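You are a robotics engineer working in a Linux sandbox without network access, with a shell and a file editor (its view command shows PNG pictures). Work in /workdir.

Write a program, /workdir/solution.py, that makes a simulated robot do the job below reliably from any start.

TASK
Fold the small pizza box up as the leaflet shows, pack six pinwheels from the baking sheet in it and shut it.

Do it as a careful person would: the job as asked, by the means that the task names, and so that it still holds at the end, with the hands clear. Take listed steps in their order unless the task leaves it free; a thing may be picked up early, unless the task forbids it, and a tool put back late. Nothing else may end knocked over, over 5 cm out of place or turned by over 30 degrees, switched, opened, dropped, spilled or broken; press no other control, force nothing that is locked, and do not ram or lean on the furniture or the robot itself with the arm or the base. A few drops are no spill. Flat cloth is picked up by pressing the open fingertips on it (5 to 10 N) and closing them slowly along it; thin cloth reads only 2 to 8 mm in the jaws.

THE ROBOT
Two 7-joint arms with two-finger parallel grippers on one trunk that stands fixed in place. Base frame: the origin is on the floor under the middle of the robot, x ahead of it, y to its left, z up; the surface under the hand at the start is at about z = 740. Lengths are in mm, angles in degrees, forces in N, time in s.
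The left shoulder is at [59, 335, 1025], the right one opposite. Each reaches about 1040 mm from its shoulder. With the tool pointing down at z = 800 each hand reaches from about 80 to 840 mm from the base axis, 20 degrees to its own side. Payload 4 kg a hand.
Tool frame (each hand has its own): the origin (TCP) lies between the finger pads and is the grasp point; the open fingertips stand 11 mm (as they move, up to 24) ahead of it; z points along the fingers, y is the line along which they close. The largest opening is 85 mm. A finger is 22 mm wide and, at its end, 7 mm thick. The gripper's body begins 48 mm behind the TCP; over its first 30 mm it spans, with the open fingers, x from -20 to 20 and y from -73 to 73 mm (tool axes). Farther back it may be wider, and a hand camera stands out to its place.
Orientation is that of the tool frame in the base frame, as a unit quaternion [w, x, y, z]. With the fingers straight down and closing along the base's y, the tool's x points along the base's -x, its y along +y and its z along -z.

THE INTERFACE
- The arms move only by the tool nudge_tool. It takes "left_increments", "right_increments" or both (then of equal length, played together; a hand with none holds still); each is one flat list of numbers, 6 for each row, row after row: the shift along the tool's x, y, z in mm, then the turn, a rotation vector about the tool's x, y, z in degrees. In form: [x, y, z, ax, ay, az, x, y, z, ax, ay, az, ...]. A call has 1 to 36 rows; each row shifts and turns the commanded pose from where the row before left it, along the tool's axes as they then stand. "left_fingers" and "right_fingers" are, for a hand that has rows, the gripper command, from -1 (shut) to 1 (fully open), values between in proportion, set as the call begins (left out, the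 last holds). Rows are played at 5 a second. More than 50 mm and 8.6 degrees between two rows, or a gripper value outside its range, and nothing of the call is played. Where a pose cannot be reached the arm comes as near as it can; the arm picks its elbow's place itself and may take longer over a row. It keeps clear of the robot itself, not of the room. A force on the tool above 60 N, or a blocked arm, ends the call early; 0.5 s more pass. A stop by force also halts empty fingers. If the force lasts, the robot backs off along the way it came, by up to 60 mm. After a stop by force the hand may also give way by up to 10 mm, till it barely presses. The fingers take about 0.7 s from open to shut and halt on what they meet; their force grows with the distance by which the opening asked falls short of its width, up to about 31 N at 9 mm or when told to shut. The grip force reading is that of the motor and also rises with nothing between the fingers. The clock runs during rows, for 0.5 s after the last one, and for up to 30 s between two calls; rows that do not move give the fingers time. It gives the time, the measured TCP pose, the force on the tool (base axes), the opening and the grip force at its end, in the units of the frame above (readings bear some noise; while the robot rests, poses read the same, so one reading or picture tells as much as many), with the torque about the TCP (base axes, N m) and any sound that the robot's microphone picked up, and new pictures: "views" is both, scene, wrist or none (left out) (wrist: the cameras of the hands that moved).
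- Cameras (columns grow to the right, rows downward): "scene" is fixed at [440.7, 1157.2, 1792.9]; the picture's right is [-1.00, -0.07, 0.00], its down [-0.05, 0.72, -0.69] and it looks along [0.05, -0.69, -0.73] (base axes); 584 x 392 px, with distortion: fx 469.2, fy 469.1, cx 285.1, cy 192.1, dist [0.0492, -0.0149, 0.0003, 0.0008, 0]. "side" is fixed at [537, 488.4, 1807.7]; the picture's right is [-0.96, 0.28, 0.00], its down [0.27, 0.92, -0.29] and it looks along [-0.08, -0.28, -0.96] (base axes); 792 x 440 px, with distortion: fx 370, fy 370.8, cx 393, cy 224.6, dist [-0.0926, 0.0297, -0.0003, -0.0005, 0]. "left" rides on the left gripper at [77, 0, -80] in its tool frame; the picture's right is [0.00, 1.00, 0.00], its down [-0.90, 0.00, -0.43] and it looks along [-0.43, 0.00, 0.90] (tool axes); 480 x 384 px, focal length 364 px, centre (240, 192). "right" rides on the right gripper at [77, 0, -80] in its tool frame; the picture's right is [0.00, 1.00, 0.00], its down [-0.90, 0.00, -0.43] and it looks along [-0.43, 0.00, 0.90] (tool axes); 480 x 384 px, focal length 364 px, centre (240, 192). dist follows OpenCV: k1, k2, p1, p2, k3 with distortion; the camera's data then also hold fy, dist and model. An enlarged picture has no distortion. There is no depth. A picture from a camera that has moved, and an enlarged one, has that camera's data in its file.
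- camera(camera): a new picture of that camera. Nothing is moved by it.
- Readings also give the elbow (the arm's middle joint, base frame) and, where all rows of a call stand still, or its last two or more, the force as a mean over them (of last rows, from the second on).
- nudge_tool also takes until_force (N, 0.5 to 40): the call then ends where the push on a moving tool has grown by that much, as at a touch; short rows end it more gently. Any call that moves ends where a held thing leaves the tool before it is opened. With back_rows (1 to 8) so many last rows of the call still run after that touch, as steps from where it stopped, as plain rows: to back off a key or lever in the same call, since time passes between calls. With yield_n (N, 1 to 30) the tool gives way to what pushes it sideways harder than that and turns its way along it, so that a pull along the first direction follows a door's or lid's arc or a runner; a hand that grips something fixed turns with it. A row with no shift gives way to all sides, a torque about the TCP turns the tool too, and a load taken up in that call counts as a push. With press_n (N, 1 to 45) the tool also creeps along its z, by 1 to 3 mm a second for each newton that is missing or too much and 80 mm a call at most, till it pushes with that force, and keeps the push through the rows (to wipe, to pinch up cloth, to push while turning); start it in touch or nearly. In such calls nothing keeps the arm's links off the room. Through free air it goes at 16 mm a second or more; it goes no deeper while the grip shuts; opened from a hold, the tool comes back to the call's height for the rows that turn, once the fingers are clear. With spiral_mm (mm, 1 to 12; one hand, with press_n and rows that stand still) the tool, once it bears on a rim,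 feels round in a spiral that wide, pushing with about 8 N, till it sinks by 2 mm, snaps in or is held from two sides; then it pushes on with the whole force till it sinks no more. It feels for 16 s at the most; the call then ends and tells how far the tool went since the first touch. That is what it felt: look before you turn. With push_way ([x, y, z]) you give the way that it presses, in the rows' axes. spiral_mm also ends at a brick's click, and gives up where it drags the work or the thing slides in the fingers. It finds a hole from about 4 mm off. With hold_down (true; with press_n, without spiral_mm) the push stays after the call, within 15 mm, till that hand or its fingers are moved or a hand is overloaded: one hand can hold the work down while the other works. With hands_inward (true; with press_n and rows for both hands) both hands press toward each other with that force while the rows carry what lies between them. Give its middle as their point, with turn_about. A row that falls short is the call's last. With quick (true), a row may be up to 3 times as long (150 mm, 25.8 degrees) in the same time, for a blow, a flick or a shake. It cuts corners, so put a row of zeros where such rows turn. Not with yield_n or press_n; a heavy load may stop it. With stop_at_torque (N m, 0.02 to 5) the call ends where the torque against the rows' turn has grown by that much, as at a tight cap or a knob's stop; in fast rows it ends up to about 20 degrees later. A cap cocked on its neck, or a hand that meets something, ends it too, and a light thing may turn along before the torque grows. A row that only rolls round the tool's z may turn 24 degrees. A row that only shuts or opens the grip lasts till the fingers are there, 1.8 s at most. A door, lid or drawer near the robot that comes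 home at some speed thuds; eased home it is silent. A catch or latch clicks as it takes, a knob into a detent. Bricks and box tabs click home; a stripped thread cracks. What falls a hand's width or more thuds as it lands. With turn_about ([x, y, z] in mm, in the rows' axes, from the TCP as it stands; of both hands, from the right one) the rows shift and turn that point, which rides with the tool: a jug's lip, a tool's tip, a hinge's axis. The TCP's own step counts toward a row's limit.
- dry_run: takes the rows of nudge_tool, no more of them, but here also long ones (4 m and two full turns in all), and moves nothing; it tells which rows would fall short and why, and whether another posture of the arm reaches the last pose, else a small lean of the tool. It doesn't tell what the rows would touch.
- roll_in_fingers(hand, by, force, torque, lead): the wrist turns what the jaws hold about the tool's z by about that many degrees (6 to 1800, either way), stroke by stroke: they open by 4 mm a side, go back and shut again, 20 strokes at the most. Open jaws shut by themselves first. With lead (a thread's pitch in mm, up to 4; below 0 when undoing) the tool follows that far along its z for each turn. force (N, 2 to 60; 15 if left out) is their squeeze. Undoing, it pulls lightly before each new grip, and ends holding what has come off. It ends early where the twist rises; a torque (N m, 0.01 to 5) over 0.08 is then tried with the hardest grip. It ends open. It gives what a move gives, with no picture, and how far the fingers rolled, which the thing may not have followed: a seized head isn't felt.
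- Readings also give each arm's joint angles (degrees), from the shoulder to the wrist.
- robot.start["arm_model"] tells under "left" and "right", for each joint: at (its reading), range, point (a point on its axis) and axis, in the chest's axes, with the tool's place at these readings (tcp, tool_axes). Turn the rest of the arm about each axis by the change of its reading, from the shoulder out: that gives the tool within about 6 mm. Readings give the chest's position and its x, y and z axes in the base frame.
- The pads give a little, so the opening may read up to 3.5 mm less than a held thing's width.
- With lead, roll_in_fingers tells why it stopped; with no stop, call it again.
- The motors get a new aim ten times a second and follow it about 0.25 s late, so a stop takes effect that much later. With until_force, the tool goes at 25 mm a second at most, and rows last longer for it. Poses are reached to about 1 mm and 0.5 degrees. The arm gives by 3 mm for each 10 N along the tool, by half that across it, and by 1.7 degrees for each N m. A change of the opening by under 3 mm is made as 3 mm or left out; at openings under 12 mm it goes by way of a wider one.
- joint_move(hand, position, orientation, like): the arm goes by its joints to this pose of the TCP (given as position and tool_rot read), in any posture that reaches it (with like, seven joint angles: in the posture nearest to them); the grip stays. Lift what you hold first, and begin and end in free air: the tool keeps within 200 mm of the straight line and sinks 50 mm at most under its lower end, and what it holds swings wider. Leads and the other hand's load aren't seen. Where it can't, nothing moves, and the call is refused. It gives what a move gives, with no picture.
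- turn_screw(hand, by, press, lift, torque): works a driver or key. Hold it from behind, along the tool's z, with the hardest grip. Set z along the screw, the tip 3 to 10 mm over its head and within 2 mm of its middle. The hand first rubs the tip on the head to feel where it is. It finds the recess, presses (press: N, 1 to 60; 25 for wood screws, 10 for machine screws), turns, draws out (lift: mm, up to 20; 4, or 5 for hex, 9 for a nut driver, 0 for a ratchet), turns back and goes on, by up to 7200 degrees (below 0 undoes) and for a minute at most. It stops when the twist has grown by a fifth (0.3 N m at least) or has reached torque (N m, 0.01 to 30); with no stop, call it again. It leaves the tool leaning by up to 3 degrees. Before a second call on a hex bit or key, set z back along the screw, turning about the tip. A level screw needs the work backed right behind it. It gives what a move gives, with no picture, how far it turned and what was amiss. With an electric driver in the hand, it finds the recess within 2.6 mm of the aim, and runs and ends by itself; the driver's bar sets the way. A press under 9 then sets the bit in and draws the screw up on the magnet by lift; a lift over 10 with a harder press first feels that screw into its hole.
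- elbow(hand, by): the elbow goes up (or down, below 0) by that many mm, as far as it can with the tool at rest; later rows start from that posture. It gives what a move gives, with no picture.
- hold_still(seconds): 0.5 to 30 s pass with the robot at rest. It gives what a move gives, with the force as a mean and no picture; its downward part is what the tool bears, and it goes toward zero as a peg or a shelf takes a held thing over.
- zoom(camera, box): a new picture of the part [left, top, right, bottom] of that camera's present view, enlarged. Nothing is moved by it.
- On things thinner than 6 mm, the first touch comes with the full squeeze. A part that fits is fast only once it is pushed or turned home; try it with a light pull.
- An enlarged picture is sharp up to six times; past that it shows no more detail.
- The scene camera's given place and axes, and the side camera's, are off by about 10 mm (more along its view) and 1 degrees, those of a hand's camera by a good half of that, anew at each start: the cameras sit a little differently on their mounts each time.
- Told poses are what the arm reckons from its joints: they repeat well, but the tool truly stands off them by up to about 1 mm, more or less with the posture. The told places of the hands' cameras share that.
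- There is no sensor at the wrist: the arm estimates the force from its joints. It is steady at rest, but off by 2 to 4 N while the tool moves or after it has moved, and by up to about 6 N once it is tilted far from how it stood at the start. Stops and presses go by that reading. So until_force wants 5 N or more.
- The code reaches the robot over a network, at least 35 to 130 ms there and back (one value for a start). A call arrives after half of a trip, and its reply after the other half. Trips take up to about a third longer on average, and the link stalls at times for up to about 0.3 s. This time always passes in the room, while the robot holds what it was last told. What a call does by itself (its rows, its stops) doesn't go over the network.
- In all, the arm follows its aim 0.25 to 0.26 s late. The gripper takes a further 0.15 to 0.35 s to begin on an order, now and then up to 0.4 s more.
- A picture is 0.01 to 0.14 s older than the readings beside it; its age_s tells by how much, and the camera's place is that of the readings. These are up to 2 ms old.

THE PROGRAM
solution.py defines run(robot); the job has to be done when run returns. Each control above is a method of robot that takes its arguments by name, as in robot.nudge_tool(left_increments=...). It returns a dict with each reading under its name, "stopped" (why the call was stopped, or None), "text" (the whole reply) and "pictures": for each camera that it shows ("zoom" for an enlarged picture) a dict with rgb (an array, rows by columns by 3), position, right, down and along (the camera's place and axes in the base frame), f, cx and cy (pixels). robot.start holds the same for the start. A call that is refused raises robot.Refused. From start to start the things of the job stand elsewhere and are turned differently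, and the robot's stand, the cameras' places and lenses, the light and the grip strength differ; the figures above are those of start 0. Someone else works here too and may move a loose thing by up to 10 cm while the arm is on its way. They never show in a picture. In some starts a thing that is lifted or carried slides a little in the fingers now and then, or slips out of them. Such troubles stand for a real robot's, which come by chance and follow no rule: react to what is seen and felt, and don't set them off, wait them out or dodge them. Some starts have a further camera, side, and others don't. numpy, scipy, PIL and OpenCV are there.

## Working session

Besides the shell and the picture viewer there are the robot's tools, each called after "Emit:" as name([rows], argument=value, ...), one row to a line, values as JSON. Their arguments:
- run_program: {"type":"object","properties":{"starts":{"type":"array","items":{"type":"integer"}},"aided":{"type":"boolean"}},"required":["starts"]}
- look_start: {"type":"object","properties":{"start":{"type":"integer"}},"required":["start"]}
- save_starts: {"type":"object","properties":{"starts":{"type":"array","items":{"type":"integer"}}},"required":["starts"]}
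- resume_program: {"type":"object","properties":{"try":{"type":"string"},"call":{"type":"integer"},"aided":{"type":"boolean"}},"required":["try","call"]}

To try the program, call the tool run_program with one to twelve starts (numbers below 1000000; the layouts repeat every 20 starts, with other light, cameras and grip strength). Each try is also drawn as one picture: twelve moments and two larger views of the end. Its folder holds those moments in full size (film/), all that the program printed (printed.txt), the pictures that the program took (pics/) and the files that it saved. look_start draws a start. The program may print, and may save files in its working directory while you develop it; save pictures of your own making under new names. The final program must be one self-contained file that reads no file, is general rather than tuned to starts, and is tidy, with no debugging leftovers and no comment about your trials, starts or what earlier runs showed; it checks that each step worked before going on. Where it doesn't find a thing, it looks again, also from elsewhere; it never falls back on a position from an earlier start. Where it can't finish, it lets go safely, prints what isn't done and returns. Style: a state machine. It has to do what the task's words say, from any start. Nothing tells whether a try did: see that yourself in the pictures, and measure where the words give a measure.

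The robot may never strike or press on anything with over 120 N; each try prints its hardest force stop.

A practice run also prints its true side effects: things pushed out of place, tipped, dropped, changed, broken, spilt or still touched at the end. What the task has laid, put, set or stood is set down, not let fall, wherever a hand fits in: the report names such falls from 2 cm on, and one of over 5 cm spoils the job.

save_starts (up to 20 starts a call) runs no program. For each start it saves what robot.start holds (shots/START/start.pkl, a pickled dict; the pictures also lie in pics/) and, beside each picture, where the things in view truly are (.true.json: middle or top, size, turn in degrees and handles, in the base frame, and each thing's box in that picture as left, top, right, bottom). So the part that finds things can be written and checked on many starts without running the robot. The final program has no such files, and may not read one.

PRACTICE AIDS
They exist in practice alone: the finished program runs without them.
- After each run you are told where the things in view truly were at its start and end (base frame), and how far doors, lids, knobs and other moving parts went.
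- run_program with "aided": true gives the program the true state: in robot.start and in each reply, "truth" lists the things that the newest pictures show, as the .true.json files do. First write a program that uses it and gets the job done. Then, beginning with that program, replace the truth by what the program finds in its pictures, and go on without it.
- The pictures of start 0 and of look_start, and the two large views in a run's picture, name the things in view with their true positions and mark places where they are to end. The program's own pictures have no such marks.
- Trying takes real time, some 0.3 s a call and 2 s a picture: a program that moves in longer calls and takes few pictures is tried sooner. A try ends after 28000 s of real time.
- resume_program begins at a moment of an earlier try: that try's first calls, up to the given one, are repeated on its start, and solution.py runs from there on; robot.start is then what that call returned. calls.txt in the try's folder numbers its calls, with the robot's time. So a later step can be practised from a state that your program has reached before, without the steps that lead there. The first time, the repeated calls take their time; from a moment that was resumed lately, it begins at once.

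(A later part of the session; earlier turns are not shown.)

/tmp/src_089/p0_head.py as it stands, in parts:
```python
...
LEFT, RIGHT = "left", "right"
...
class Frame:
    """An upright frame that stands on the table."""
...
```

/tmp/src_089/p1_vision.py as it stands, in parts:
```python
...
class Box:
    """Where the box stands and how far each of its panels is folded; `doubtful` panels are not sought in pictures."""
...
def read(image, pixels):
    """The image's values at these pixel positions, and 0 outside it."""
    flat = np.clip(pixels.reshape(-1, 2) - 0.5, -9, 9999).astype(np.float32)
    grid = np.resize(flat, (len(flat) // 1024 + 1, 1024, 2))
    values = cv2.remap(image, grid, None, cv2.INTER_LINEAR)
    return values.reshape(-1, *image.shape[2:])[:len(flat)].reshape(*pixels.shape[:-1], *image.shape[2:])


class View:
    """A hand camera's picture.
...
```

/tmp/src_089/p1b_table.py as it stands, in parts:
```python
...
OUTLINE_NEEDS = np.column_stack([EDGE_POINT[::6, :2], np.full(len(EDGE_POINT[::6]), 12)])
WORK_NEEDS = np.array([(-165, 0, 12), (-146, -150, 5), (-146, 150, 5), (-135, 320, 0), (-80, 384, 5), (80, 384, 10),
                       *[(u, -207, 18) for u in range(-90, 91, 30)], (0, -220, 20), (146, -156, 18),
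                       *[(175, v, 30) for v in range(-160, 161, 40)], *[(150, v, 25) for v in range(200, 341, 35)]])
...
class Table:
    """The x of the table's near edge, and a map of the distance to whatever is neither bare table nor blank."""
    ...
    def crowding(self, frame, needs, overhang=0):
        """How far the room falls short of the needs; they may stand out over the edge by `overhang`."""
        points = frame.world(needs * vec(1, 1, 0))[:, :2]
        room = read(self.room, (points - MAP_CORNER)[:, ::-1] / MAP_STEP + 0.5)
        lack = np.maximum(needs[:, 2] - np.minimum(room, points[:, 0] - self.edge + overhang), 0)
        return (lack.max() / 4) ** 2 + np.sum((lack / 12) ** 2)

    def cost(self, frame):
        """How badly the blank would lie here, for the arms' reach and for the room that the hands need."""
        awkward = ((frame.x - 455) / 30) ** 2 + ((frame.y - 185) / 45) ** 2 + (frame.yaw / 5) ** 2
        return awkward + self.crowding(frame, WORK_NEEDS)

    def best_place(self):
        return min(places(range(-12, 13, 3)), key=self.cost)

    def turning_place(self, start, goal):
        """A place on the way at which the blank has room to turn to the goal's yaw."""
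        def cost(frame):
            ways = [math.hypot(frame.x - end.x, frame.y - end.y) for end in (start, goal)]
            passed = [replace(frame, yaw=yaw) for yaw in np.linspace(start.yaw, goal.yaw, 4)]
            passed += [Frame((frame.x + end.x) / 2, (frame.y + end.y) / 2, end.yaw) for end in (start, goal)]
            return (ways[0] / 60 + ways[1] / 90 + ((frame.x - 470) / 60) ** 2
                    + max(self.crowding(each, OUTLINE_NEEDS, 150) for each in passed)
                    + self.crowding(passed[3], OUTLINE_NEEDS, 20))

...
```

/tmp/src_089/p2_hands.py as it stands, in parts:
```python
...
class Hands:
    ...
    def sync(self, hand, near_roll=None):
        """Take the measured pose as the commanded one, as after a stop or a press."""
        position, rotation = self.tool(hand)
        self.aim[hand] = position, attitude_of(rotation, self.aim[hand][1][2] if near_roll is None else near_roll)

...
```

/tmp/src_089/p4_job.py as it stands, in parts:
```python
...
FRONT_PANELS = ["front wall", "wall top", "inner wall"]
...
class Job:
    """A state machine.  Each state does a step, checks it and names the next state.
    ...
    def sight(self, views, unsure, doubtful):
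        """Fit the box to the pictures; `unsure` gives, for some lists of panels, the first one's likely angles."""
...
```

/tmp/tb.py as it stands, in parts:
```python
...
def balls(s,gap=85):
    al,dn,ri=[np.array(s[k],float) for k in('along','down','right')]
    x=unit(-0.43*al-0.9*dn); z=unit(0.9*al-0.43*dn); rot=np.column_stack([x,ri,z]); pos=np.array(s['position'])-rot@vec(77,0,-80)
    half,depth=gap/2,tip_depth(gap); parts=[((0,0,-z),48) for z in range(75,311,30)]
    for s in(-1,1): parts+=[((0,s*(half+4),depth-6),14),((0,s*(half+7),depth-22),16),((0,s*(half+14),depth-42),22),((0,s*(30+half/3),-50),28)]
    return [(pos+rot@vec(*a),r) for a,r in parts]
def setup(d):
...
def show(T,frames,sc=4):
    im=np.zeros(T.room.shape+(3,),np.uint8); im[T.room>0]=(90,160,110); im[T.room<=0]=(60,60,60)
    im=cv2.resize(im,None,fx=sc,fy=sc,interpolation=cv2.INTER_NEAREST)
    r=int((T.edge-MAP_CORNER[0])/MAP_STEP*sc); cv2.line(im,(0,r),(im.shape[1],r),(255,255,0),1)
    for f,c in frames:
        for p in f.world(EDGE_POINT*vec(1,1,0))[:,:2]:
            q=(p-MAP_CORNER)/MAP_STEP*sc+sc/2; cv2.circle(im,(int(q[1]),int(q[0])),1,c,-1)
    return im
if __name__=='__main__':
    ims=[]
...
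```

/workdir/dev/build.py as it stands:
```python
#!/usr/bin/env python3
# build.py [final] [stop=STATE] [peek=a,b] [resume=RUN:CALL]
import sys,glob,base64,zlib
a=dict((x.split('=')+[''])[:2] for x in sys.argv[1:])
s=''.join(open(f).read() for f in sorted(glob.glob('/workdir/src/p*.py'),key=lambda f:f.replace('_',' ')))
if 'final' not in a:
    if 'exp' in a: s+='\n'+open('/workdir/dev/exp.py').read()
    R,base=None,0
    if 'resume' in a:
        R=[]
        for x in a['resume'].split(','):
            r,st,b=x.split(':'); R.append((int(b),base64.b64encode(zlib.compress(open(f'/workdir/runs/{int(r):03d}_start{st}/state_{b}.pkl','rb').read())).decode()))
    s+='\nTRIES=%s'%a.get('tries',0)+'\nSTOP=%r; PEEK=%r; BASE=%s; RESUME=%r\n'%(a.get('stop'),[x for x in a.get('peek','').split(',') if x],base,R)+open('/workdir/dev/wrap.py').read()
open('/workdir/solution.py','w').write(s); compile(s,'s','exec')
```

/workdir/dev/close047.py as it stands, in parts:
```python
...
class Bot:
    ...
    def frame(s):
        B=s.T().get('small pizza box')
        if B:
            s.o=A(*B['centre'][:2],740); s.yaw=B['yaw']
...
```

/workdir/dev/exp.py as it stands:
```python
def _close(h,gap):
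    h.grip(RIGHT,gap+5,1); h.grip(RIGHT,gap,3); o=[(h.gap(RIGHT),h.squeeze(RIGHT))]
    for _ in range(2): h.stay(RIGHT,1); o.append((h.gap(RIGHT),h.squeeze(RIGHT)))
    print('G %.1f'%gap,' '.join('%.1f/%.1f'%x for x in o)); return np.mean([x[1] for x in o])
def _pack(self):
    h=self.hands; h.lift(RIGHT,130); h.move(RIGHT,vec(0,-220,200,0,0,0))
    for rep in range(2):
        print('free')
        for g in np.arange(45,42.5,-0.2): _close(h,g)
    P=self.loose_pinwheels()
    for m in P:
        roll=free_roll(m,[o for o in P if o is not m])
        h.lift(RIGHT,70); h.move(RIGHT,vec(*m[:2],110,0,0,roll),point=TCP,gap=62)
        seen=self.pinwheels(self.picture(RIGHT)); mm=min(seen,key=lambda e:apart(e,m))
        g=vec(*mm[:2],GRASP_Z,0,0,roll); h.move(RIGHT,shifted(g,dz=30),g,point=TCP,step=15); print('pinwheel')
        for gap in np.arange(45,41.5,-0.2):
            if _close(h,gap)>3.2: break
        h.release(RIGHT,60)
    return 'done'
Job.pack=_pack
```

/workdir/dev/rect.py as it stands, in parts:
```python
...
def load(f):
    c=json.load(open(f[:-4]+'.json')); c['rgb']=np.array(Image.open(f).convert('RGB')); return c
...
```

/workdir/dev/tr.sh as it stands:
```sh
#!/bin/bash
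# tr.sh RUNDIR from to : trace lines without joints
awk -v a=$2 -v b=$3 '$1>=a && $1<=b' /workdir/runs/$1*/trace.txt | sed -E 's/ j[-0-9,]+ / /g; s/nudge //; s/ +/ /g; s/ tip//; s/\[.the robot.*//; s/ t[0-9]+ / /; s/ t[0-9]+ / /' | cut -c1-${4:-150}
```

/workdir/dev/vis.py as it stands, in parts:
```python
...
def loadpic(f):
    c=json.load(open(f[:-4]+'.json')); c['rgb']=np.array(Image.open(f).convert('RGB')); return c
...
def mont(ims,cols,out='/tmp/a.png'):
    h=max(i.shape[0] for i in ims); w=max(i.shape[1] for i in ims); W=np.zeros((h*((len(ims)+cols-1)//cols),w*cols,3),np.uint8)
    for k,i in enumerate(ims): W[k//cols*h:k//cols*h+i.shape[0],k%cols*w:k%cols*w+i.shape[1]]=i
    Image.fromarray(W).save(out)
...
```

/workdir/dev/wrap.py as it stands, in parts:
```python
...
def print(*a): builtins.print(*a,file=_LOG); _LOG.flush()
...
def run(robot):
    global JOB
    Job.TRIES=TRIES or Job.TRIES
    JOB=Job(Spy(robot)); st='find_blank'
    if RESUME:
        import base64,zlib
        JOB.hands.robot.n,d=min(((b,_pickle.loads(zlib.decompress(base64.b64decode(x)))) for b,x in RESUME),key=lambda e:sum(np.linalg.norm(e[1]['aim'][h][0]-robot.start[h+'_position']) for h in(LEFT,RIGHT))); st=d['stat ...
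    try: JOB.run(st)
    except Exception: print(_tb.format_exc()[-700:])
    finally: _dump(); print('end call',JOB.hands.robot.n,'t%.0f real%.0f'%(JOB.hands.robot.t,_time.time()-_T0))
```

```bash
cd /workdir; n=$(grep '== roll_front' runs/090_start37282/log.txt | head -1 | awk '{print $4}'); bash dev/tr.sh 090_start37282 $n 340 190
```

```text
295 camer box 544,171,741 y-10 FS=82 NS=83 FFE=81 FW=16 NFE=79 
296 r 0.7 -145.5 137.5 F -0 -1 -1 g76.0 f0 e1 box 544,171,741 y-10 FS=82 WT=59 NS=83 FFE=81 FW=16 
297 r 0.5 -131.2 46.9 F -1 -2 -1 g76.0 f0 e1 box 544,171,741 y-10 WT=59 FW=16 FS=82 FFE=81 NFE=79 
298 r 0.2 -72.2 62.9 F 1 -6 0 g76.3 f2 e3 box 545,171,741 y-10 WT=54 FW=89 FS=80 FFE=97 NFE=97 
299 r 1.0 -81.3 70.3 F -1 -3 -4 g76.3 f2 e2 box 545,171,741 y-10 WT=54 FW=87 FS=80 FFE=94 NFE=94 
300 r 1.0 -86.0 66.8 F -2 -2 -2 g66.8 f2 e2 box 545,171,741 y-10 WT=53 FW=87 FS=80 FFE=94 NFE=94 
301 r 1.2 -91.6 62.3 F -1 -3 -3 g56.4 f2 e3 box 545,171,741 y-10 WT=52 FW=85 FS=80 FFE=91 NFE=91 
302 r 1.2 -94.7 58.7 F -1 -4 -3 g46.8 f1 e2 box 545,171,741 y-10 WT=52 FW=85 FS=80 FFE=92 NFE=92 
303 r 1.4 -97.8 54.2 F -0 -4 -4 g36.4 f2 e2 box 545,171,741 y-10 WT=52 FW=86 FS=80 FFE=92 NFE=92 
304 r 0.0 -86.3 24.0 F -1 -1 4 g36.4 f2 e3 box 545,171,741 y-10 WT=98 IW=34 FW=90 FS=91 FFE=92 NFE=92 
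305 r 0.0 -89.8 24.4 F -2 -7 7 g29.2 f10 e5 box 545,171,741 y-10 WT=98 IW=42 FW=90 FS=91 FFE=91 NFE=91 
306 r 0.4 -95.4 19.7 F -1 -1 8 g28.4 f6 e7 box 545,171,741 y-10 WT=99 IW=57 FW=90 FFE=90 FS=91 NFE=90 
307 r 0.5 -100.4 21.3 F -4 -14 13 g16.8 f34 e9 box 545,171,741 y-10 WT=69 IW=106 FW=91 FFE=91 FS=91 NFE=91 
308 r 0.6 -101.7 21.5 F -2 -6 9 g13.9 f36 e7 box 545,171,741 y-10 WT=70 IW=110 FW=90 FFE=90 FS=91 NFE=90 
309 r 0.6 -101.1 21.7 F -2 -6 11 g12.1 f29 e7 box 545,171,741 y-10 WT=68 IW=112 FW=90 FFE=90 FS=91 NFE=90 
310 r 0.5 -99.9 21.2 F -3 -5 6 g10.0 f38 e6 box 545,171,741 y-10 WT=67 IW=113 FW=90 FFE=90 FS=91 NFE=90 
311 r 0.5 -99.2 21.8 F -1 1 0 g22.4 f1 e6 box 545,171,741 y-10 WT=73 IW=93 FW=89 FFE=90 FS=89 NFE=90 
312 r 0.1 -99.6 16.5 F -1 1 0 g22.4 f1 e5 box 545,171,741 y-10 WT=77 IW=92 FW=89 FFE=90 NFE=90 FS=89 
313 r -0.6 -97.5 5.4 F 0 3 4 g22.4 f2 e3 box 545,171,741 y-10 IW=92 FW=89 WT=77 FFE=90 NFE=90 FS=89 
314 r -0.8 -99.9 4.1 F -2 -4 5 g9.5 f41 e4 box 545,171,741 y-10 IW=111 FW=90 WT=69 FFE=90 NFE=90 FS=88 
315 r -0.9 -99.6 4.2 F 0 -1 -1 g21.9 f0 e4 box 545,171,741 y-10 IW=109 FW=90 WT=70 NFE=90 FFE=90 FS=88 
316 r 0.6 -97.1 72.8 F 0 -1 -2 g21.9 f0 e3 box 545,171,741 y-10 WT=70 IW=109 FS=88 FW=90 FFE=90 NFE=90 
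317 r 0.5 -96.7 72.9 F -0 0 0 g0.0 f32 e3 box 545,171,741 y-10 WT=70 IW=109 FS=88 FW=90 FFE=90 NFE=90 
318 r 0.2 -97.3 59.0 F 0 -0 -0 g0.0 f32 e0 box 545,171,741 y-10 WT=70 IW=109 FW=90 FS=88 FFE=90 NFE=90 
319 r -0.7 -96.8 53.2 F -5 -8 21 g0.0 f31 e6 box 545,171,741 y-10 WT=69 IW=110 FW=90 FS=88 NFE=90 FFE=90 
320 r -0.8 -97.8 100.8 F -1 -1 -2 g0.0 f32 e18 box 545,171,741 y-10 FS=88 WT=70 IW=109 FW=90 NFE=90 FFE=90 
321 r 0.6 -98.4 74.1 F -1 -1 -1 g21.9 f0 e1 box 545,171,741 y-10 WT=70 IW=109 FS=88 FW=90 FFE=90 NFE=90 
322 r 0.4 -98.1 7.3 F -0 -0 -0 g21.9 f0 e1 box 545,171,741 y-10 IW=109 FW=90 WT=70 FFE=90 NFE=90 FS=88 
323 r 1.0 -100.0 7.7 F -2 -5 -0 g9.2 f41 e2 box 545,171,741 y-10 IW=109 FW=90 WT=71 FFE=90 NFE=90 FS=88 
324 r 1.2 -99.9 7.5 F -0 -0 -0 g21.9 f0 e2 box 545,171,741 y-10 IW=105 FW=90 WT=74 FFE=90 NFE=90 FS=88 
325 r -0.3 -97.0 75.0 F -1 -1 -2 g21.9 f0 e1 box 545,171,741 y-10 WT=75 FS=88 IW=104 FW=90 FFE=90 NFE=90 
326 r 0.0 -96.6 75.3 F -1 -1 -2 g0.0 f32 e2 box 545,171,741 y-10 WT=76 FS=88 IW=103 FW=90 FFE=90 NFE=90 
327 r -0.5 -97.2 58.9 F -0 -0 -1 g0.0 f32 e0 box 545,171,741 y-10 WT=76 IW=103 FW=90 FS=88 FFE=90 NFE=90 
328 r -0.1 -95.1 51.4 F -5 -9 28 g0.0 f33 e8 box 545,171,741 y-10 WT=91 IW=89 FW=91 FS=89 FFE=90 NFE=90 ['heard: click, click']
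329 r -0.1 -95.0 51.0 F -6 -11 34 g0.0 f33 e8 box 545,171,741 y-10 WT=94 IW=86 FW=91 FS=90 FFE=90 NFE=90 
330 r -0.4 -97.8 87.5 F -1 0 1 g0.0 f32 e32 box 545,171,741 y-10 WT=94 FS=90 FW=89 IW=86 NFE=90 FFE=90 
```

```bash
cd /workdir; bash dev/tr.sh 090_start37282 111 180 120 | grep -v camer | head -64; for r in 086_start122 084_start102 087_start114; do echo $r; sed -n '/== place_blank/,/== fold_front_ears/p' runs/$r/log.txt; done
```

```text
111 r -42.5 -45.6 130.8 F -1 -1 -2 g0.0 f33 e1 box 536,168,742 y-8 FS=82 
112 r -20.1 -329.8 260.2 F -1 -1 -1 g0.0 f33 e0 box 536,168,742 y-8 FS=82 
113 l 31.3 20.6 138.7 F -0 0 0 g0.0 f33 e1 box 536,168,742 y-8 FS=82 
114 l 31.1 21.0 16.8 F -1 -0 1 g0.0 f33 e2 box 536,168,742 y-8 FS=82 
115 l 30.5 20.3 8.3 F -1 -1 2 g0.0 f32 e10 box 536,168,741 y-8 FS=82 
116 l 30.6 20.4 7.5 F -12 2 40 g0.0 f31 e1 box 536,168,741 y-8 FS=82 
117 r -2.4 -69.9 261.5 F -2 -1 -2 g84.8 f0 e3 box 537,168,741 y-8 FS=82 
118 r -0.6 -70.0 260.6 F 0 -2 -1 g84.8 f0 e1 box 537,168,741 y-8 FS=82 
120 r -124.4 -0.4 109.2 F -2 -1 0 g60.0 f0 e2 box 537,168,741 y-8 FS=82 
121 r -125.6 0.3 6.1 F -1 -0 1 g60.0 f0 e2 box 537,168,741 y-8 FS=82 
122 r -124.4 0.4 -5.0 F -2 -1 1 g60.0 f0 e8 box 538,168,741 y-8 FS=82 
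123 r -120.4 0.8 -5.6 F -4 -2 2 g60.4 f1 e3 box 538,168,741 y-8 FS=82 
124 r -120.0 0.9 -5.9 F -8 -3 3 g61.2 f4 e2 box 538,168,741 y-8 FS=82 
125 r -119.2 1.0 -6.3 F -14 -6 8 g62.7 f9 e2 box 538,168,741 y-8 FS=82 
126 r -53.7 -0.2 21.8 F -1 0 -1 g60.0 f0 e64 box 538,168,741 y-8 FS=82 
127 r -123.7 -0.0 22.6 F 1 -1 -1 g60.0 f0 e64 box 538,168,741 y-8 FS=82 
128 r -124.3 -0.1 128.8 F -0 -1 1 g60.0 f0 e1 box 538,168,741 y-8 FS=82 
129 r 0.8 -69.6 257.1 F -1 -1 -1 g84.8 f0 e3 box 538,168,741 y-9 FS=82 
130 r 0.6 -69.7 257.6 F -1 0 -1 g84.8 f0 e3 box 539,168,741 y-9 FS=82 
132 r -123.8 0.7 106.1 F -1 -2 -1 g60.0 f0 e2 box 539,168,741 y-9 FS=82 
133 r -124.8 -0.1 3.0 F 0 -1 -2 g60.0 f0 e2 box 539,168,741 y-9 FS=82 
134 r -124.7 0.2 -4.9 F -1 -0 -0 g60.0 f0 e8 box 539,168,741 y-9 FS=82 
135 r -121.8 -0.4 -5.1 F -6 -2 2 g60.9 f3 e4 box 539,168,741 y-9 FS=82 
136 r -121.5 -0.3 -5.3 F -8 -5 5 g61.2 f5 e4 box 539,168,741 y-9 FS=82 
137 r -120.7 0.3 -5.6 F -15 -6 8 g62.7 f10 e3 box 539,168,741 y-9 FS=82 
138 r -48.9 -0.4 21.5 F -2 -0 1 g60.0 f0 e69 box 539,168,741 y-9 FS=82 
139 r -124.2 -0.3 22.8 F -1 -1 -1 g60.0 f0 e69 box 539,168,741 y-9 FS=82 
140 r -124.8 0.2 128.9 F -2 0 -1 g60.0 f0 e1 box 539,168,741 y-9 FS=82 
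141 r -0.9 -70.1 259.8 F -1 -1 -0 g84.8 f0 e1 box 540,168,741 y-9 FS=82 
142 r -0.7 -69.9 258.9 F -0 -1 -0 g84.8 f0 e1 box 540,168,741 y-9 FS=82 
144 r -123.7 -0.3 107.7 F -1 -1 -2 g60.0 f0 e1 box 540,168,741 y-9 FS=82 
145 r -124.1 0.1 4.5 F -1 -2 -1 g60.0 f0 e0 box 540,168,741 y-9 FS=82 
146 r -123.4 0.3 -5.1 F 0 -0 2 g60.0 f1 e7 box 540,168,741 y-9 FS=82 
147 r -122.8 0.2 -5.1 F -7 -3 4 g60.9 f3 e5 box 540,168,741 y-9 FS=82 
148 r -122.6 0.2 -5.2 F -8 -4 5 g61.2 f4 e5 box 540,168,741 y-9 FS=82 
149 r -122.1 0.4 -5.4 F -15 -7 8 g62.4 f10 e4 box 540,168,741 y-9 FS=82 
150 r -48.5 -0.0 23.1 F -1 -0 0 g60.0 f0 e69 box 540,168,741 y-9 FS=82 
151 r -124.1 -0.3 22.4 F -1 -0 0 g60.0 f0 e69 box 540,168,741 y-9 FS=82 
152 r -124.2 -0.3 130.3 F -1 -1 -2 g60.0 f0 e0 box 540,168,741 y-9 FS=82 
153 r 0.6 -69.2 260.7 F -1 -1 -1 g84.8 f0 e1 box 540,168,741 y-9 FS=82 
154 r 1.0 -69.3 260.3 F -1 -0 -1 g84.8 f0 e1 box 540,168,741 y-9 FS=82 
156 r -122.6 0.5 107.8 F -1 -2 0 g60.0 f0 e1 box 540,168,741 y-9 FS=82 
157 r -123.6 0.4 4.4 F -0 -0 0 g60.0 f0 e1 box 540,168,741 y-9 FS=82 
158 r -124.0 0.8 -4.0 F -1 -1 -0 g60.0 f1 e9 box 541,168,741 y-9 FS=82 
159 r -123.3 1.0 -4.6 F -8 -3 4 g61.2 f5 e5 box 541,168,741 y-9 FS=82 
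160 r -123.3 1.1 -4.7 F -8 -3 4 g61.2 f4 e5 box 541,168,741 y-9 FS=82 
161 r -122.7 1.4 -4.8 F -15 -5 8 g62.1 f8 e5 box 541,168,741 y-9 FS=82 
162 r -30.9 0.5 24.0 F -1 -1 -1 g60.0 f0 e87 box 541,168,741 y-9 FS=82 
163 r -124.0 0.3 24.1 F 1 -1 -0 g60.0 f0 e87 box 541,168,741 y-9 FS=82 
164 r -124.0 0.2 130.4 F -1 0 -2 g60.0 f0 e0 box 541,168,741 y-9 FS=82 
165 r 0.0 -69.5 260.9 F -1 -1 -1 g84.8 f0 e1 box 541,168,741 y-9 FS=82 
166 r 0.6 -69.8 260.6 F -1 -1 -0 g84.8 f0 e1 box 541,168,741 y-9 FS=82 
168 r -124.1 -0.0 107.1 F -0 0 -1 g60.0 f0 e1 box 541,168,741 y-9 FS=82 
169 r -123.5 -0.0 4.6 F -0 -0 0 g60.0 f0 e0 box 541,168,741 y-9 FS=82 
170 r -123.5 -0.7 -2.4 F -2 -1 1 g60.0 f1 e10 box 541,168,741 y-9 FS=82 
171 r -122.9 -0.4 -3.0 F -7 -4 4 g60.9 f4 e5 box 541,168,741 y-9 FS=82 
172 r -116.3 1.4 -1.9 F -2 -1 2 g60.4 f1 e3 box 541,168,741 y-9 FS=82 
173 r -114.2 2.0 -3.3 F -12 -4 11 g62.1 f8 e5 box 541,168,741 y-9 FS=82 
174 r -103.7 1.0 21.4 F -14 -3 1 g61.5 f7 e16 box 545,167,741 y-9 NS=30 FS=82 
175 r -115.9 -0.0 23.0 F -1 -1 0 g60.0 f0 e27 box 545,167,741 y-9 NS=9 FS=82 
176 r -117.3 -0.7 130.8 F -1 -1 -1 g60.0 f0 e2 box 545,167,741 y-9 FS=82 NS=9 
177 r -3.1 -69.4 260.1 F -0 -1 -1 g84.8 f0 e3 box 545,167,741 y-9 FS=82 NS=9 
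178 r -2.0 -69.4 260.8 F 0 -1 0 g84.8 f0 e2 box 545,167,741 y-9 FS=82 NS=9 
180 r -124.2 -0.1 107.6 F -1 -0 1 g60.0 f0 e1 box 545,167,741 y-9 FS=82 NS=9 
086_start122
== place_blank call 20 t27 real24
 v6 c23 l 1.00 0.30 545.8 217.3 29.8 d(-0 1 -0)
 v7 c32 l 1.00 0.36 569.8 214.7 8.9 d(-0 1 -0)
 v8 c41 l 1.00 0.30 541.0 189.5 8.7 d(-1 1 1)
 v9 c50 l 1.00 0.31 544.9 188.4 6.2 d(-0 0 0)
 v10 c59 l 1.00 0.30 547.2 168.9 6.2 d(-1 1 0)
== calibrate_right call 59 t97 real108
 cal right [-4.9   5.59  4.96  0.14 -0.6  -0.02 -0.08] 546.7 167.4 6.0 d(-1 -1 0)
== fold_sides call 69 t110 real119
 v14 c77 l 0.99 0.42 548.4 170.6 6.2 d(-1 1 0) FS=-1/0
 v15 c89 l 0.98 0.42 547.2 171.8 6.8 d(-1 1 -0) FS=12/14
 v16 c99 l 0.99 0.45 547.8 172.7 6.8 d(-0 1 -0) FS=84/84
 v17 c109 r 1.00 0.53 546.5 168.7 6.5 d(-2 -1 -0) NS=-0/0
 v18 c121 r 1.00 0.52 555.9 169.9 6.9 d(-1 -1 -0) NS=6/8
 v19 c131 r 0.96 0.54 556.2 169.5 6.8 d(-1 -0 -0) NS=84/84
== fold_front_ears call 131 t245 real309
084_start102
== place_blank call 20 t29 real30
 v6 c23 l 1.00 0.35 545.7 216.6 29.7 d(-0 1 -0)
 v7 c32 l 1.00 0.35 552.1 169.2 29.4 d(0 0 0)
 v8 c41 l 1.00 0.35 569.7 167.7 10.7 d(-0 1 -0)
 v9 c50 l 1.00 0.35 546.5 153.7 13.9 d(-0 1 -0)
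 v10 c59 l 1.00 0.34 556.8 161.8 9.9 d(-0 1 -0)
 v11 c68 l 1.00 0.36 544.9 153.2 12.0 d(-1 0 0)
 v12 c77 l 1.00 0.34 551.4 157.8 9.6 d(-1 -0 -0)
 v13 c86 l 1.00 0.35 543.4 152.3 11.1 d(-1 0 0)
== calibrate_right call 86 t147 real196
 cal right [-6.95  1.89 -7.65 -0.57  0.34  0.36 -0.06] 541.9 152.2 11.0 d(-2 0 0)
== fold_sides call 96 t163 real211
 v17 c104 l 0.99 0.43 544.7 153.4 11.2 d(-0 0 0) FS=-1/0
 v18 c116 l 0.99 0.42 543.8 154.9 11.9 d(-0 -0 -0) FS=11/13
 v19 c126 l 0.98 0.47 544.0 155.7 11.8 d(0 -0 -0) FS=83/83
 v20 c136 r 1.00 0.57 541.4 154.1 11.6 d(-3 0 -0) NS=-1/1
 v21 c148 r 0.99 0.53 551.3 155.6 11.9 d(-3 1 -0) NS=4/8
 v22 c160 r 0.99 0.51 551.7 155.6 11.9 d(-2 1 -0) NS=9/17
 v23 c170 r 0.96 0.57 552.2 155.1 11.8 d(-2 0 -0) NS=84/84
== fold_front_ears call 170 t328 real533
087_start114
== place_blank call 20 t26 real27
 v6 c23 l 1.00 0.34 418.3 246.7 2.5 d(-2 -0 1)
 v7 c32 l 1.00 0.35 429.3 241.5 -4.5 d(-1 -0 0)
 v8 c41 l 1.00 0.33 410.4 240.0 -4.6 d(-1 -0 0)
== calibrate_right call 41 t61 real77
 cal right [-2.38 -2.32  0.4   0.13 -0.91  0.61 -0.11] 410.9 239.7 -5.0 d(-0 -0 -0)
== fold_sides call 51 t76 real91
 v12 c59 l 0.99 0.42 411.7 242.5 -4.6 d(-1 -1 0) FS=-1/0
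 v13 c71 l 0.98 0.41 410.4 244.0 -4.3 d(-2 -1 -0) FS=10/12
 v14 c81 l 0.99 0.46 410.7 245.0 -4.4 d(-1 -1 1) FS=84/84
 v15 c91 r 1.00 0.51 410.2 241.6 -4.9 d(-1 -0 0) NS=-0/0
 v16 c103 r 1.00 0.49 415.4 241.4 -4.2 d(-1 -1 -0) NS=7/8
 v17 c113 r 0.95 0.52 415.7 241.3 -4.2 d(-0 -1 -0) NS=84/83
== fold_front_ears call 113 t215 real323
```

```bash
cd /workdir; cat > /tmp/tb2.py <<'E'
exec(open('/tmp/tb.py').read().split("if __name__")[0])
ims=[]
ds=sorted(glob.glob('/workdir/runs/08[89]_*')+glob.glob('/workdir/runs/08[467]_*'),key=lambda d:int(d.split('start')[-1])%20); done=set()
for d in ds:
    k=int(d.split('start')[-1])%20
    if k in done: continue
    done.add(k)
    try:
        fs,V_,tint,views,box=setup(d); T=Table(views,box); g=T.best_place(); tp=T.turning_place(box.frame,g)
    except Exception as e: print(d,e); continue
    print(k,d.split('/')[-1],'start',np.round([box.frame.x,box.frame.y,box.frame.yaw]),'edge',T.edge,'goal',g.x,g.y,g.yaw,'cost',round(T.cost(g),1),'crowd',round(T.crowding(g,WORK_NEEDS),1),'outline',round(T.crowding(g,OUTLINE_NEEDS),1),'turn',round(tp.x),round(tp.y),flush=True)
    im=show(T,[(box.frame,(255,255,255)),(g,(255,0,0))],2); cv2.putText(im,str(k),(5,20),0,0.7,(0,0,0),2); ims.append(im)
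mont(ims,4)
E
timeout 570 python3 /tmp/tb2.py
```

```text
0 089_start15400 start [429. 256.   8.] edge 285.0 goal 460 230 -3 cost 2.9 crowd 1.5 outline 0.0 turn 455 240
1 089_start26341 start [392. 225. -10.] edge 235.0 goal 405 240 -3 cost 10.2 crowd 5.5 outline 0.0 turn 425 230
2 089_start37282 start [548. 218.  30.] edge 385.0 goal 540 160 -6 cost 98.5 crowd 88.8 outline 268.4 turn 505 140
3 089_start48123 start [399. 273.  16.] edge 235.0 goal 415 260 3 cost 4.9 crowd 0.0 outline 0.0 turn 425 270
4 089_start59064 start [378. 111.  -3.] edge 240.0 goal 455 180 0 cost 0.0 crowd 0.0 outline 0.0 turn 455 180
5 089_start60905 start [392. 238.  10.] edge 235.0 goal 445 190 3 cost 0.5 crowd 0.0 outline 0.0 turn 445 190
6 089_start71846 start [377.  47.   1.] edge 190.0 goal 445 180 0 cost 0.3 crowd 0.1 outline 0.0 turn 445 110
7 088_start9147 start [454. 177.  -0.] edge 185.0 goal 455 180 0 cost 0.0 crowd 0.0 outline 0.0 turn 454 177
8 088_start2468 start [403. 193. -13.] edge 235.0 goal 425 210 -3 cost 1.7 crowd 0.0 outline 0.0 turn 425 210
9 088_start3589 start [457. 140. -16.] edge 235.0 goal 435 200 0 cost 0.6 crowd 0.0 outline 0.0 turn 457 140
10 088_start3270 start [487. 183.  28.] edge 235.0 goal 450 180 3 cost 0.4 crowd 0.0 outline 0.0 turn 480 180
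11 088_start6711 start [442. 171.  20.] edge 235.0 goal 425 200 0 cost 1.2 crowd 0.1 outline 0.0 turn 435 180
12 088_start8832 start [330. 171.   4.] edge 185.0 goal 410 190 0 cost 2.4 crowd 0.1 outline 0.0 turn 420 190
13 088_start1953 start [397. 181. -15.] edge 185.0 goal 450 190 0 cost 0.0 crowd 0.0 outline 0.0 turn 450 190
14 087_start114 start [419. 247.   3.] edge 235.0 goal 410 240 -6 cost 5.9 crowd 0.7 outline 0.0 turn 419 247
15 087_start115 start [396. 307. -28.] edge 240.0 goal 445 200 0 cost 0.2 crowd 0.0 outline 0.0 turn 445 260
16 087_start116 start [397. 259.  13.] edge 185.0 goal 415 250 0 cost 4.1 crowd 0.2 outline 0.0 turn 420 250
17 088_start9917 start [401. 256.   2.] edge 185.0 goal 390 240 -3 cost 7.0 crowd 0.4 outline 0.0 turn 420 250
18 087_start118 start [376. 211.  -7.] edge 235.0 goal 435 180 3 cost 0.8 crowd 0.0 outline 0.0 turn 435 180
19 087_start119 start [441. 214.  -1.] edge 235.0 goal 435 180 0 cost 0.6 crowd 0.1 outline 0.0 turn 441 214
```

View /tmp/a.png

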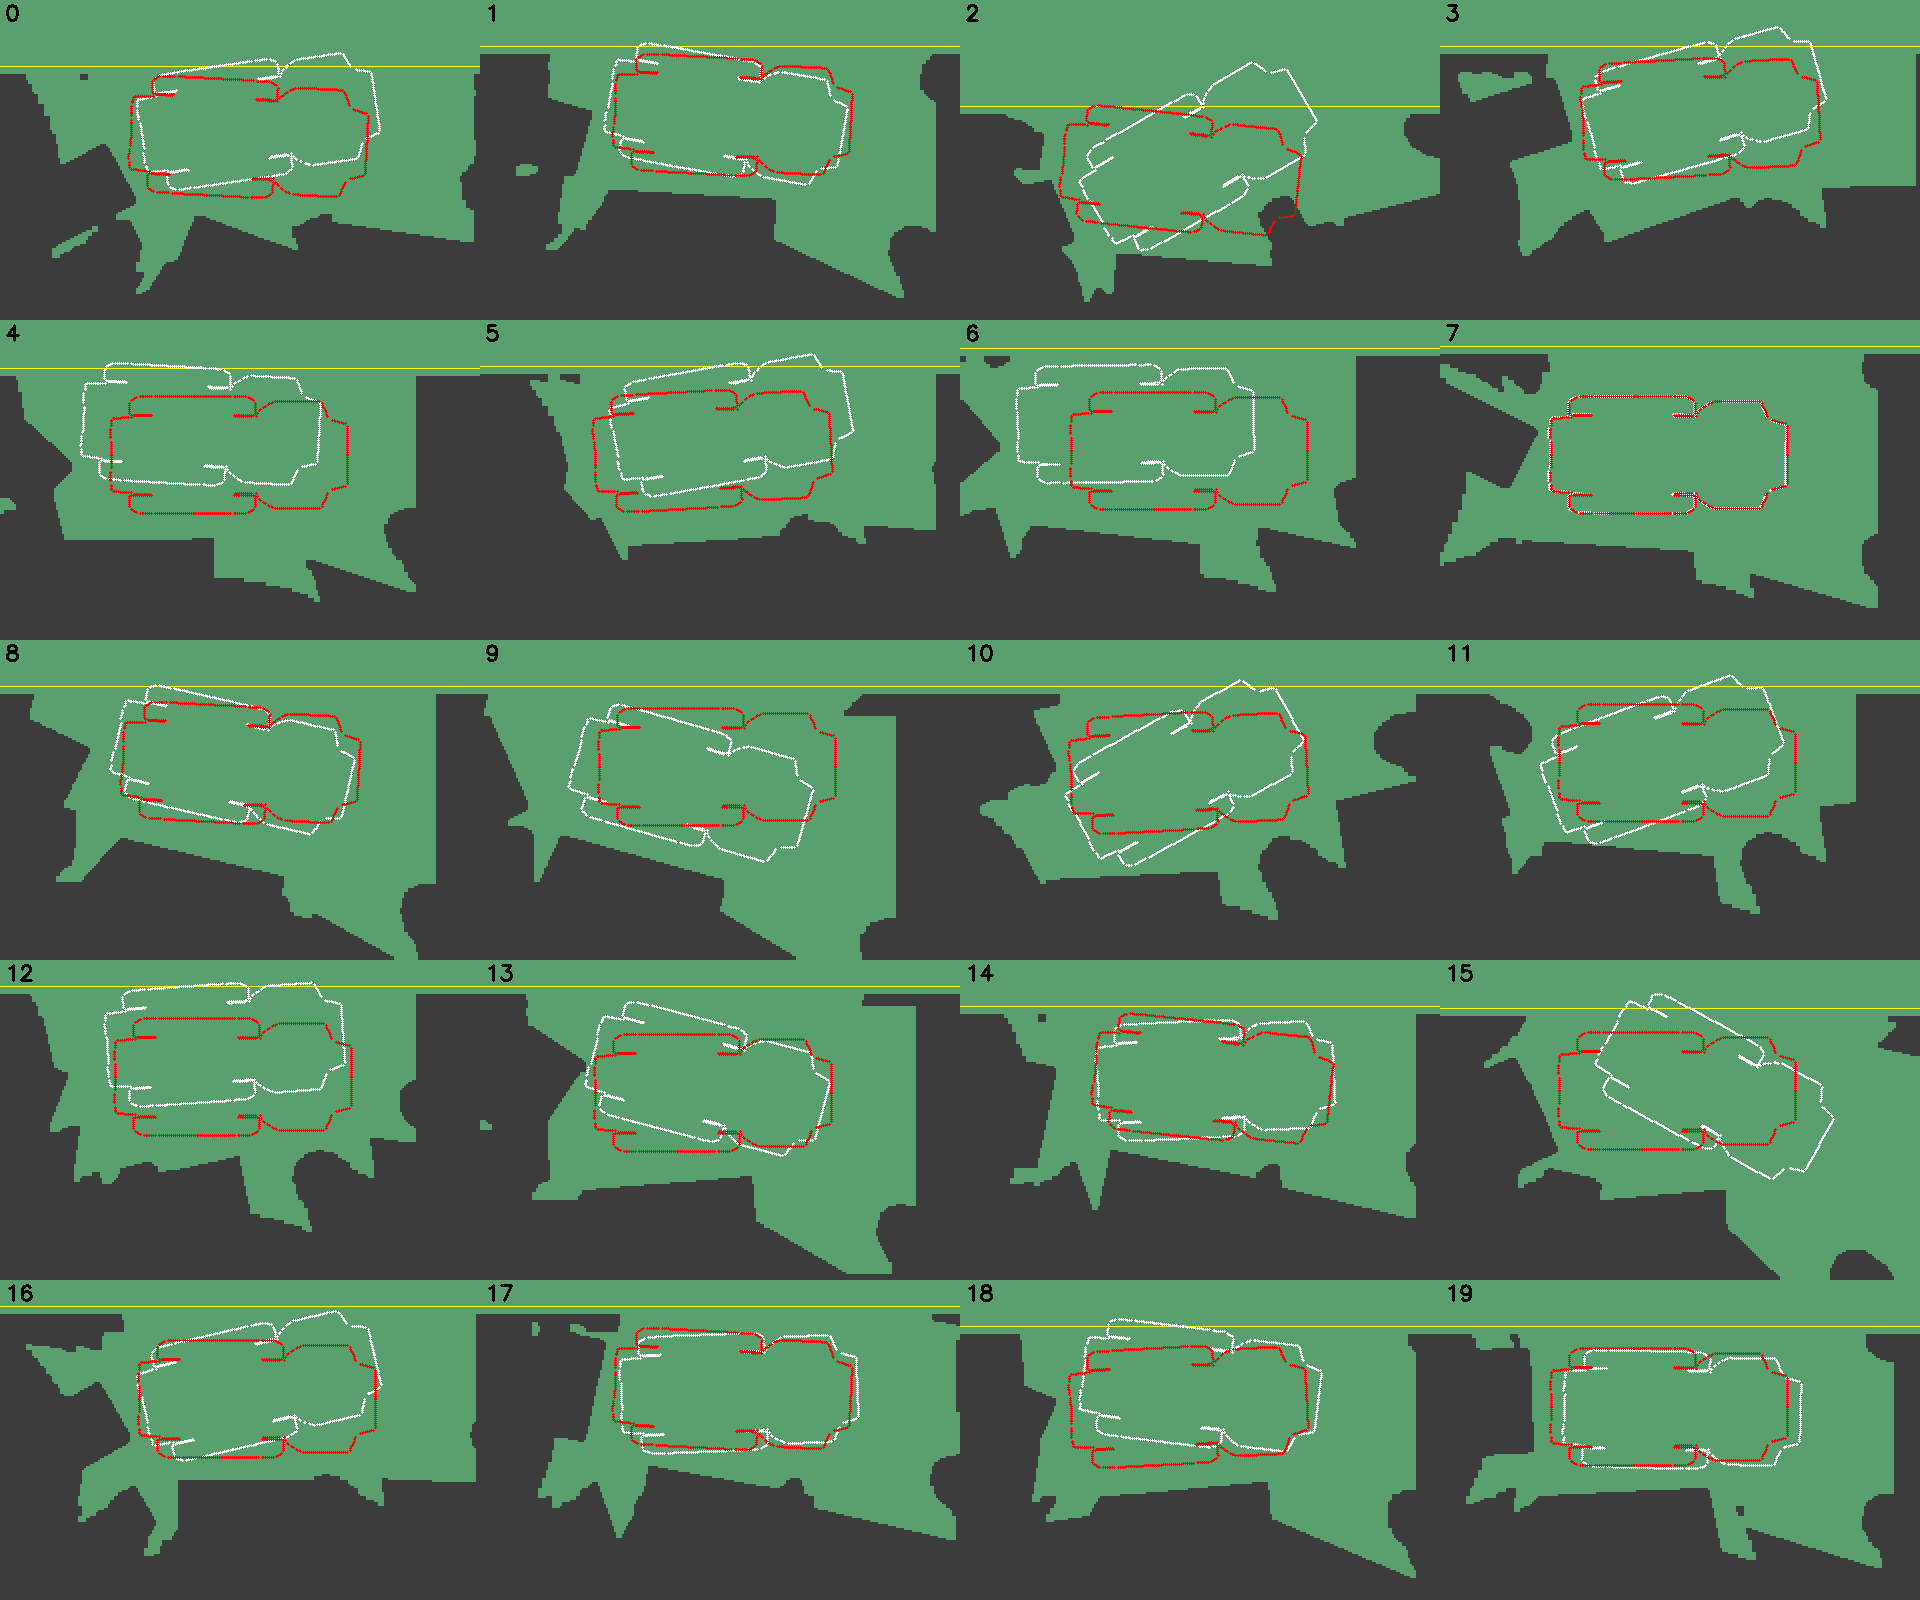

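```bash
cd /workdir; cat > /tmp/mk.py <<'E'
exec(open('/tmp/tb.py').read().split("if __name__")[0])
d=pickle.load(open('/workdir/runs/090_start37282/state_295.pkl','rb'))
err=d['job']['errors']['right']; tint=d['job']['tints']['right']
vs=[]
for n in(332,335):
    s=loadpic('/workdir/runs/089_start37282/pics/%03d_right.png'%n); vs.append(View(s,err,balls(s),tint))
J=Job.__new__(Job); J.box=Box(Frame(563,165,-9),d['box'][1])
s=J.sight(vs,((FRONT_PANELS[1:], (0, 80)), (FRONT_PANELS, (0, 90))),()); print(s.box.frame,s.share,{k:round(float(v)) for k,v in s.box.angles.items()})
d['box']=(vars(s.box.frame),s.box.angles); d['sync']=True
pickle.dump(d,open('/workdir/runs/089_start37282/state_290.pkl','wb'))
E
python3 /tmp/mk.py
python3 - <<'E'
p='/workdir/dev/wrap.py'; s=open(p).read()
if "d.get('sync')" not in s:
    s=s.replace("    try: JOB.run(st)\n","    if RESUME and d.get('sync'): JOB.hands.sync(LEFT); JOB.hands.sync(RIGHT)\n    try: JOB.run(st)\n"); open(p,'w').write(s)
E
python3 dev/build.py stop=fold_back_ears tries=1 resume=89:37282:290
```

```text
Frame(x=np.float64(550.4752634855764), y=np.float64(160.15297326496355), yaw=np.float64(-6.792286735679639)) 0.8762541806020067 {'far side': 83, 'far front ear': 81, 'far back ear': -3, 'near side': 85, 'near front ear': 80, 'near back ear': -2, 'wall top': 61, 'front wall': 14, 'inner wall': 1}
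```

Emit:
resume_program(try="089_start37282", call=290, aided=true)

```text
start 37282: the program ran to its end; ended at 650 s after 35 calls; force stops 0; side effects: pizzabox is still touched; picture: runs/091_start37282/film.png
truly, at the start (base frame, mm): small pizza box middle [546.0, 216.0, 741.0], turned 30.0 degrees; pinwheel middle [683.0, -251.0, 755.0], turned -59.0 degrees; small pizza box inside top [545.0, 218.0, 743.0], turned 30.0 degrees; pinwheel middle [724.0, -146.0, 755.0], turned 27.0 degrees; pinwheel middle [693.0, -73.0, 755.0], turned -112.0 degrees; pinwheel middle [652.0, -177.0, 755.0], turned -167.0 degrees; pinwheel middle [621.0, -103.0, 755.0], turned -56.0 degrees; pinwheel middle [755.0, -220.0, 755.0], turned -178.0 degrees; small pizza box left side middle [441.0, 156.0, 741.0], turned to 0.0 degrees (shut 90.0, open 0.0); small pizza box left front ear middle [504.0, 46.0, 741.0], turned to 0.0 degrees (shut 90.0, open 0.0); small pizza box left back ear middle [379.0, 266.0, 741.0], turned to 0.0 degrees (shut 90.0, open 0.0); small pizza box front wall middle [608.0, 107.0, 741.0], turned to -0.0 degrees (shut 90.0, open 0.0); small pizza box wall top middle [622.0, 82.0, 741.0], turned to -0.0 degrees (shut 90.0, open 0.0); small pizza box inner wall middle [636.0, 59.0, 741.0], turned to -0.0 degrees (shut 90.0, open 0.0); small pizza box back wall middle [484.0, 326.0, 741.0], turned to -0.0 degrees (shut 90.0, open 0.0); small pizza box right side middle [651.0, 276.0, 741.0], turned to 0.0 degrees (shut 90.0, open 0.0)
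truly, at the end (base frame, mm): small pizza box middle [549.0, 159.0, 741.0], turned -7.0 degrees; pinwheel middle [694.0, -278.0, 755.0], turned -56.0 degrees; small pizza box inside top [550.0, 160.0, 743.0], turned -7.0 degrees; pinwheel middle [729.0, -172.0, 755.0], turned 30.0 degrees; pinwheel middle [694.0, -100.0, 755.0], turned -109.0 degrees; pinwheel middle [659.0, -206.0, 755.0], turned -164.0 degrees; pinwheel middle [624.0, -134.0, 755.0], turned -53.0 degrees; pinwheel middle [764.0, -244.0, 755.0], turned -174.0 degrees; small pizza box wall top middle [538.0, 61.0, 790.0], turned to 93.5 degrees (shut 90.0, open 0.0); small pizza box right side middle [645.0, 147.0, 766.0], turned to 89.7 degrees (shut 90.0, open 0.0); small pizza box front wall middle [537.0, 58.0, 766.0], turned to 89.4 degrees (shut 90.0, open 0.0); small pizza box inner wall middle [538.0, 65.0, 766.0], turned to 85.7 degrees (shut 90.0, open 0.0); small pizza box back wall middle [564.0, 284.0, 741.0], turned to 0.0 degrees (shut 90.0, open 0.0); small pizza box right front ear middle [604.0, 53.0, 766.0], turned to 89.6 degrees (shut 90.0, open 0.0); small pizza box right back ear middle [661.0, 272.0, 766.0], turned to -0.6 degrees (shut 90.0, open 0.0); small pizza box left front ear middle [471.0, 69.0, 766.0], turned to 89.6 degrees (shut 90.0, open 0.0)
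truly, parts that move: small pizza box left side turns from 90 (shut) to 0 (open) degrees: 0 at the start, 0 to 142.7 on the way, 84.8 at the end; small pizza box left front ear turns from 90 (shut) to 0 (open) degrees: 0 at the start, -18.5 to 137.9 on the way, 89.6 at the end; small pizza box left back ear turns from 90 (shut) to 0 (open) degrees: 0 at the start, -18.5 to 0.1 on the way, -6.6 at the end; small pizza box front wall turns from 90 (shut) to 0 (open) degrees: -0 at the start, -0.1 to 90.6 on the way, 89.4 at the end; small pizza box wall top turns from 90 (shut) to 0 (open) degrees: -0 at the start, -0 to 101.9 on the way, 93.5 at the end; small pizza box inner wall turns from 90 (shut) to 0 (open) degrees: -0 at the start, -0.3 to 113.4 on the way, 85.7 at the end; small pizza box back wall turns from 90 (shut) to 0 (open) degrees: -0 at the start, -0 to -0 on the way, 0 at the end; small pizza box right side turns from 90 (shut) to 0 (open) degrees: 0 at the start, 0 to 139.3 on the way, 89.7 at the end
```

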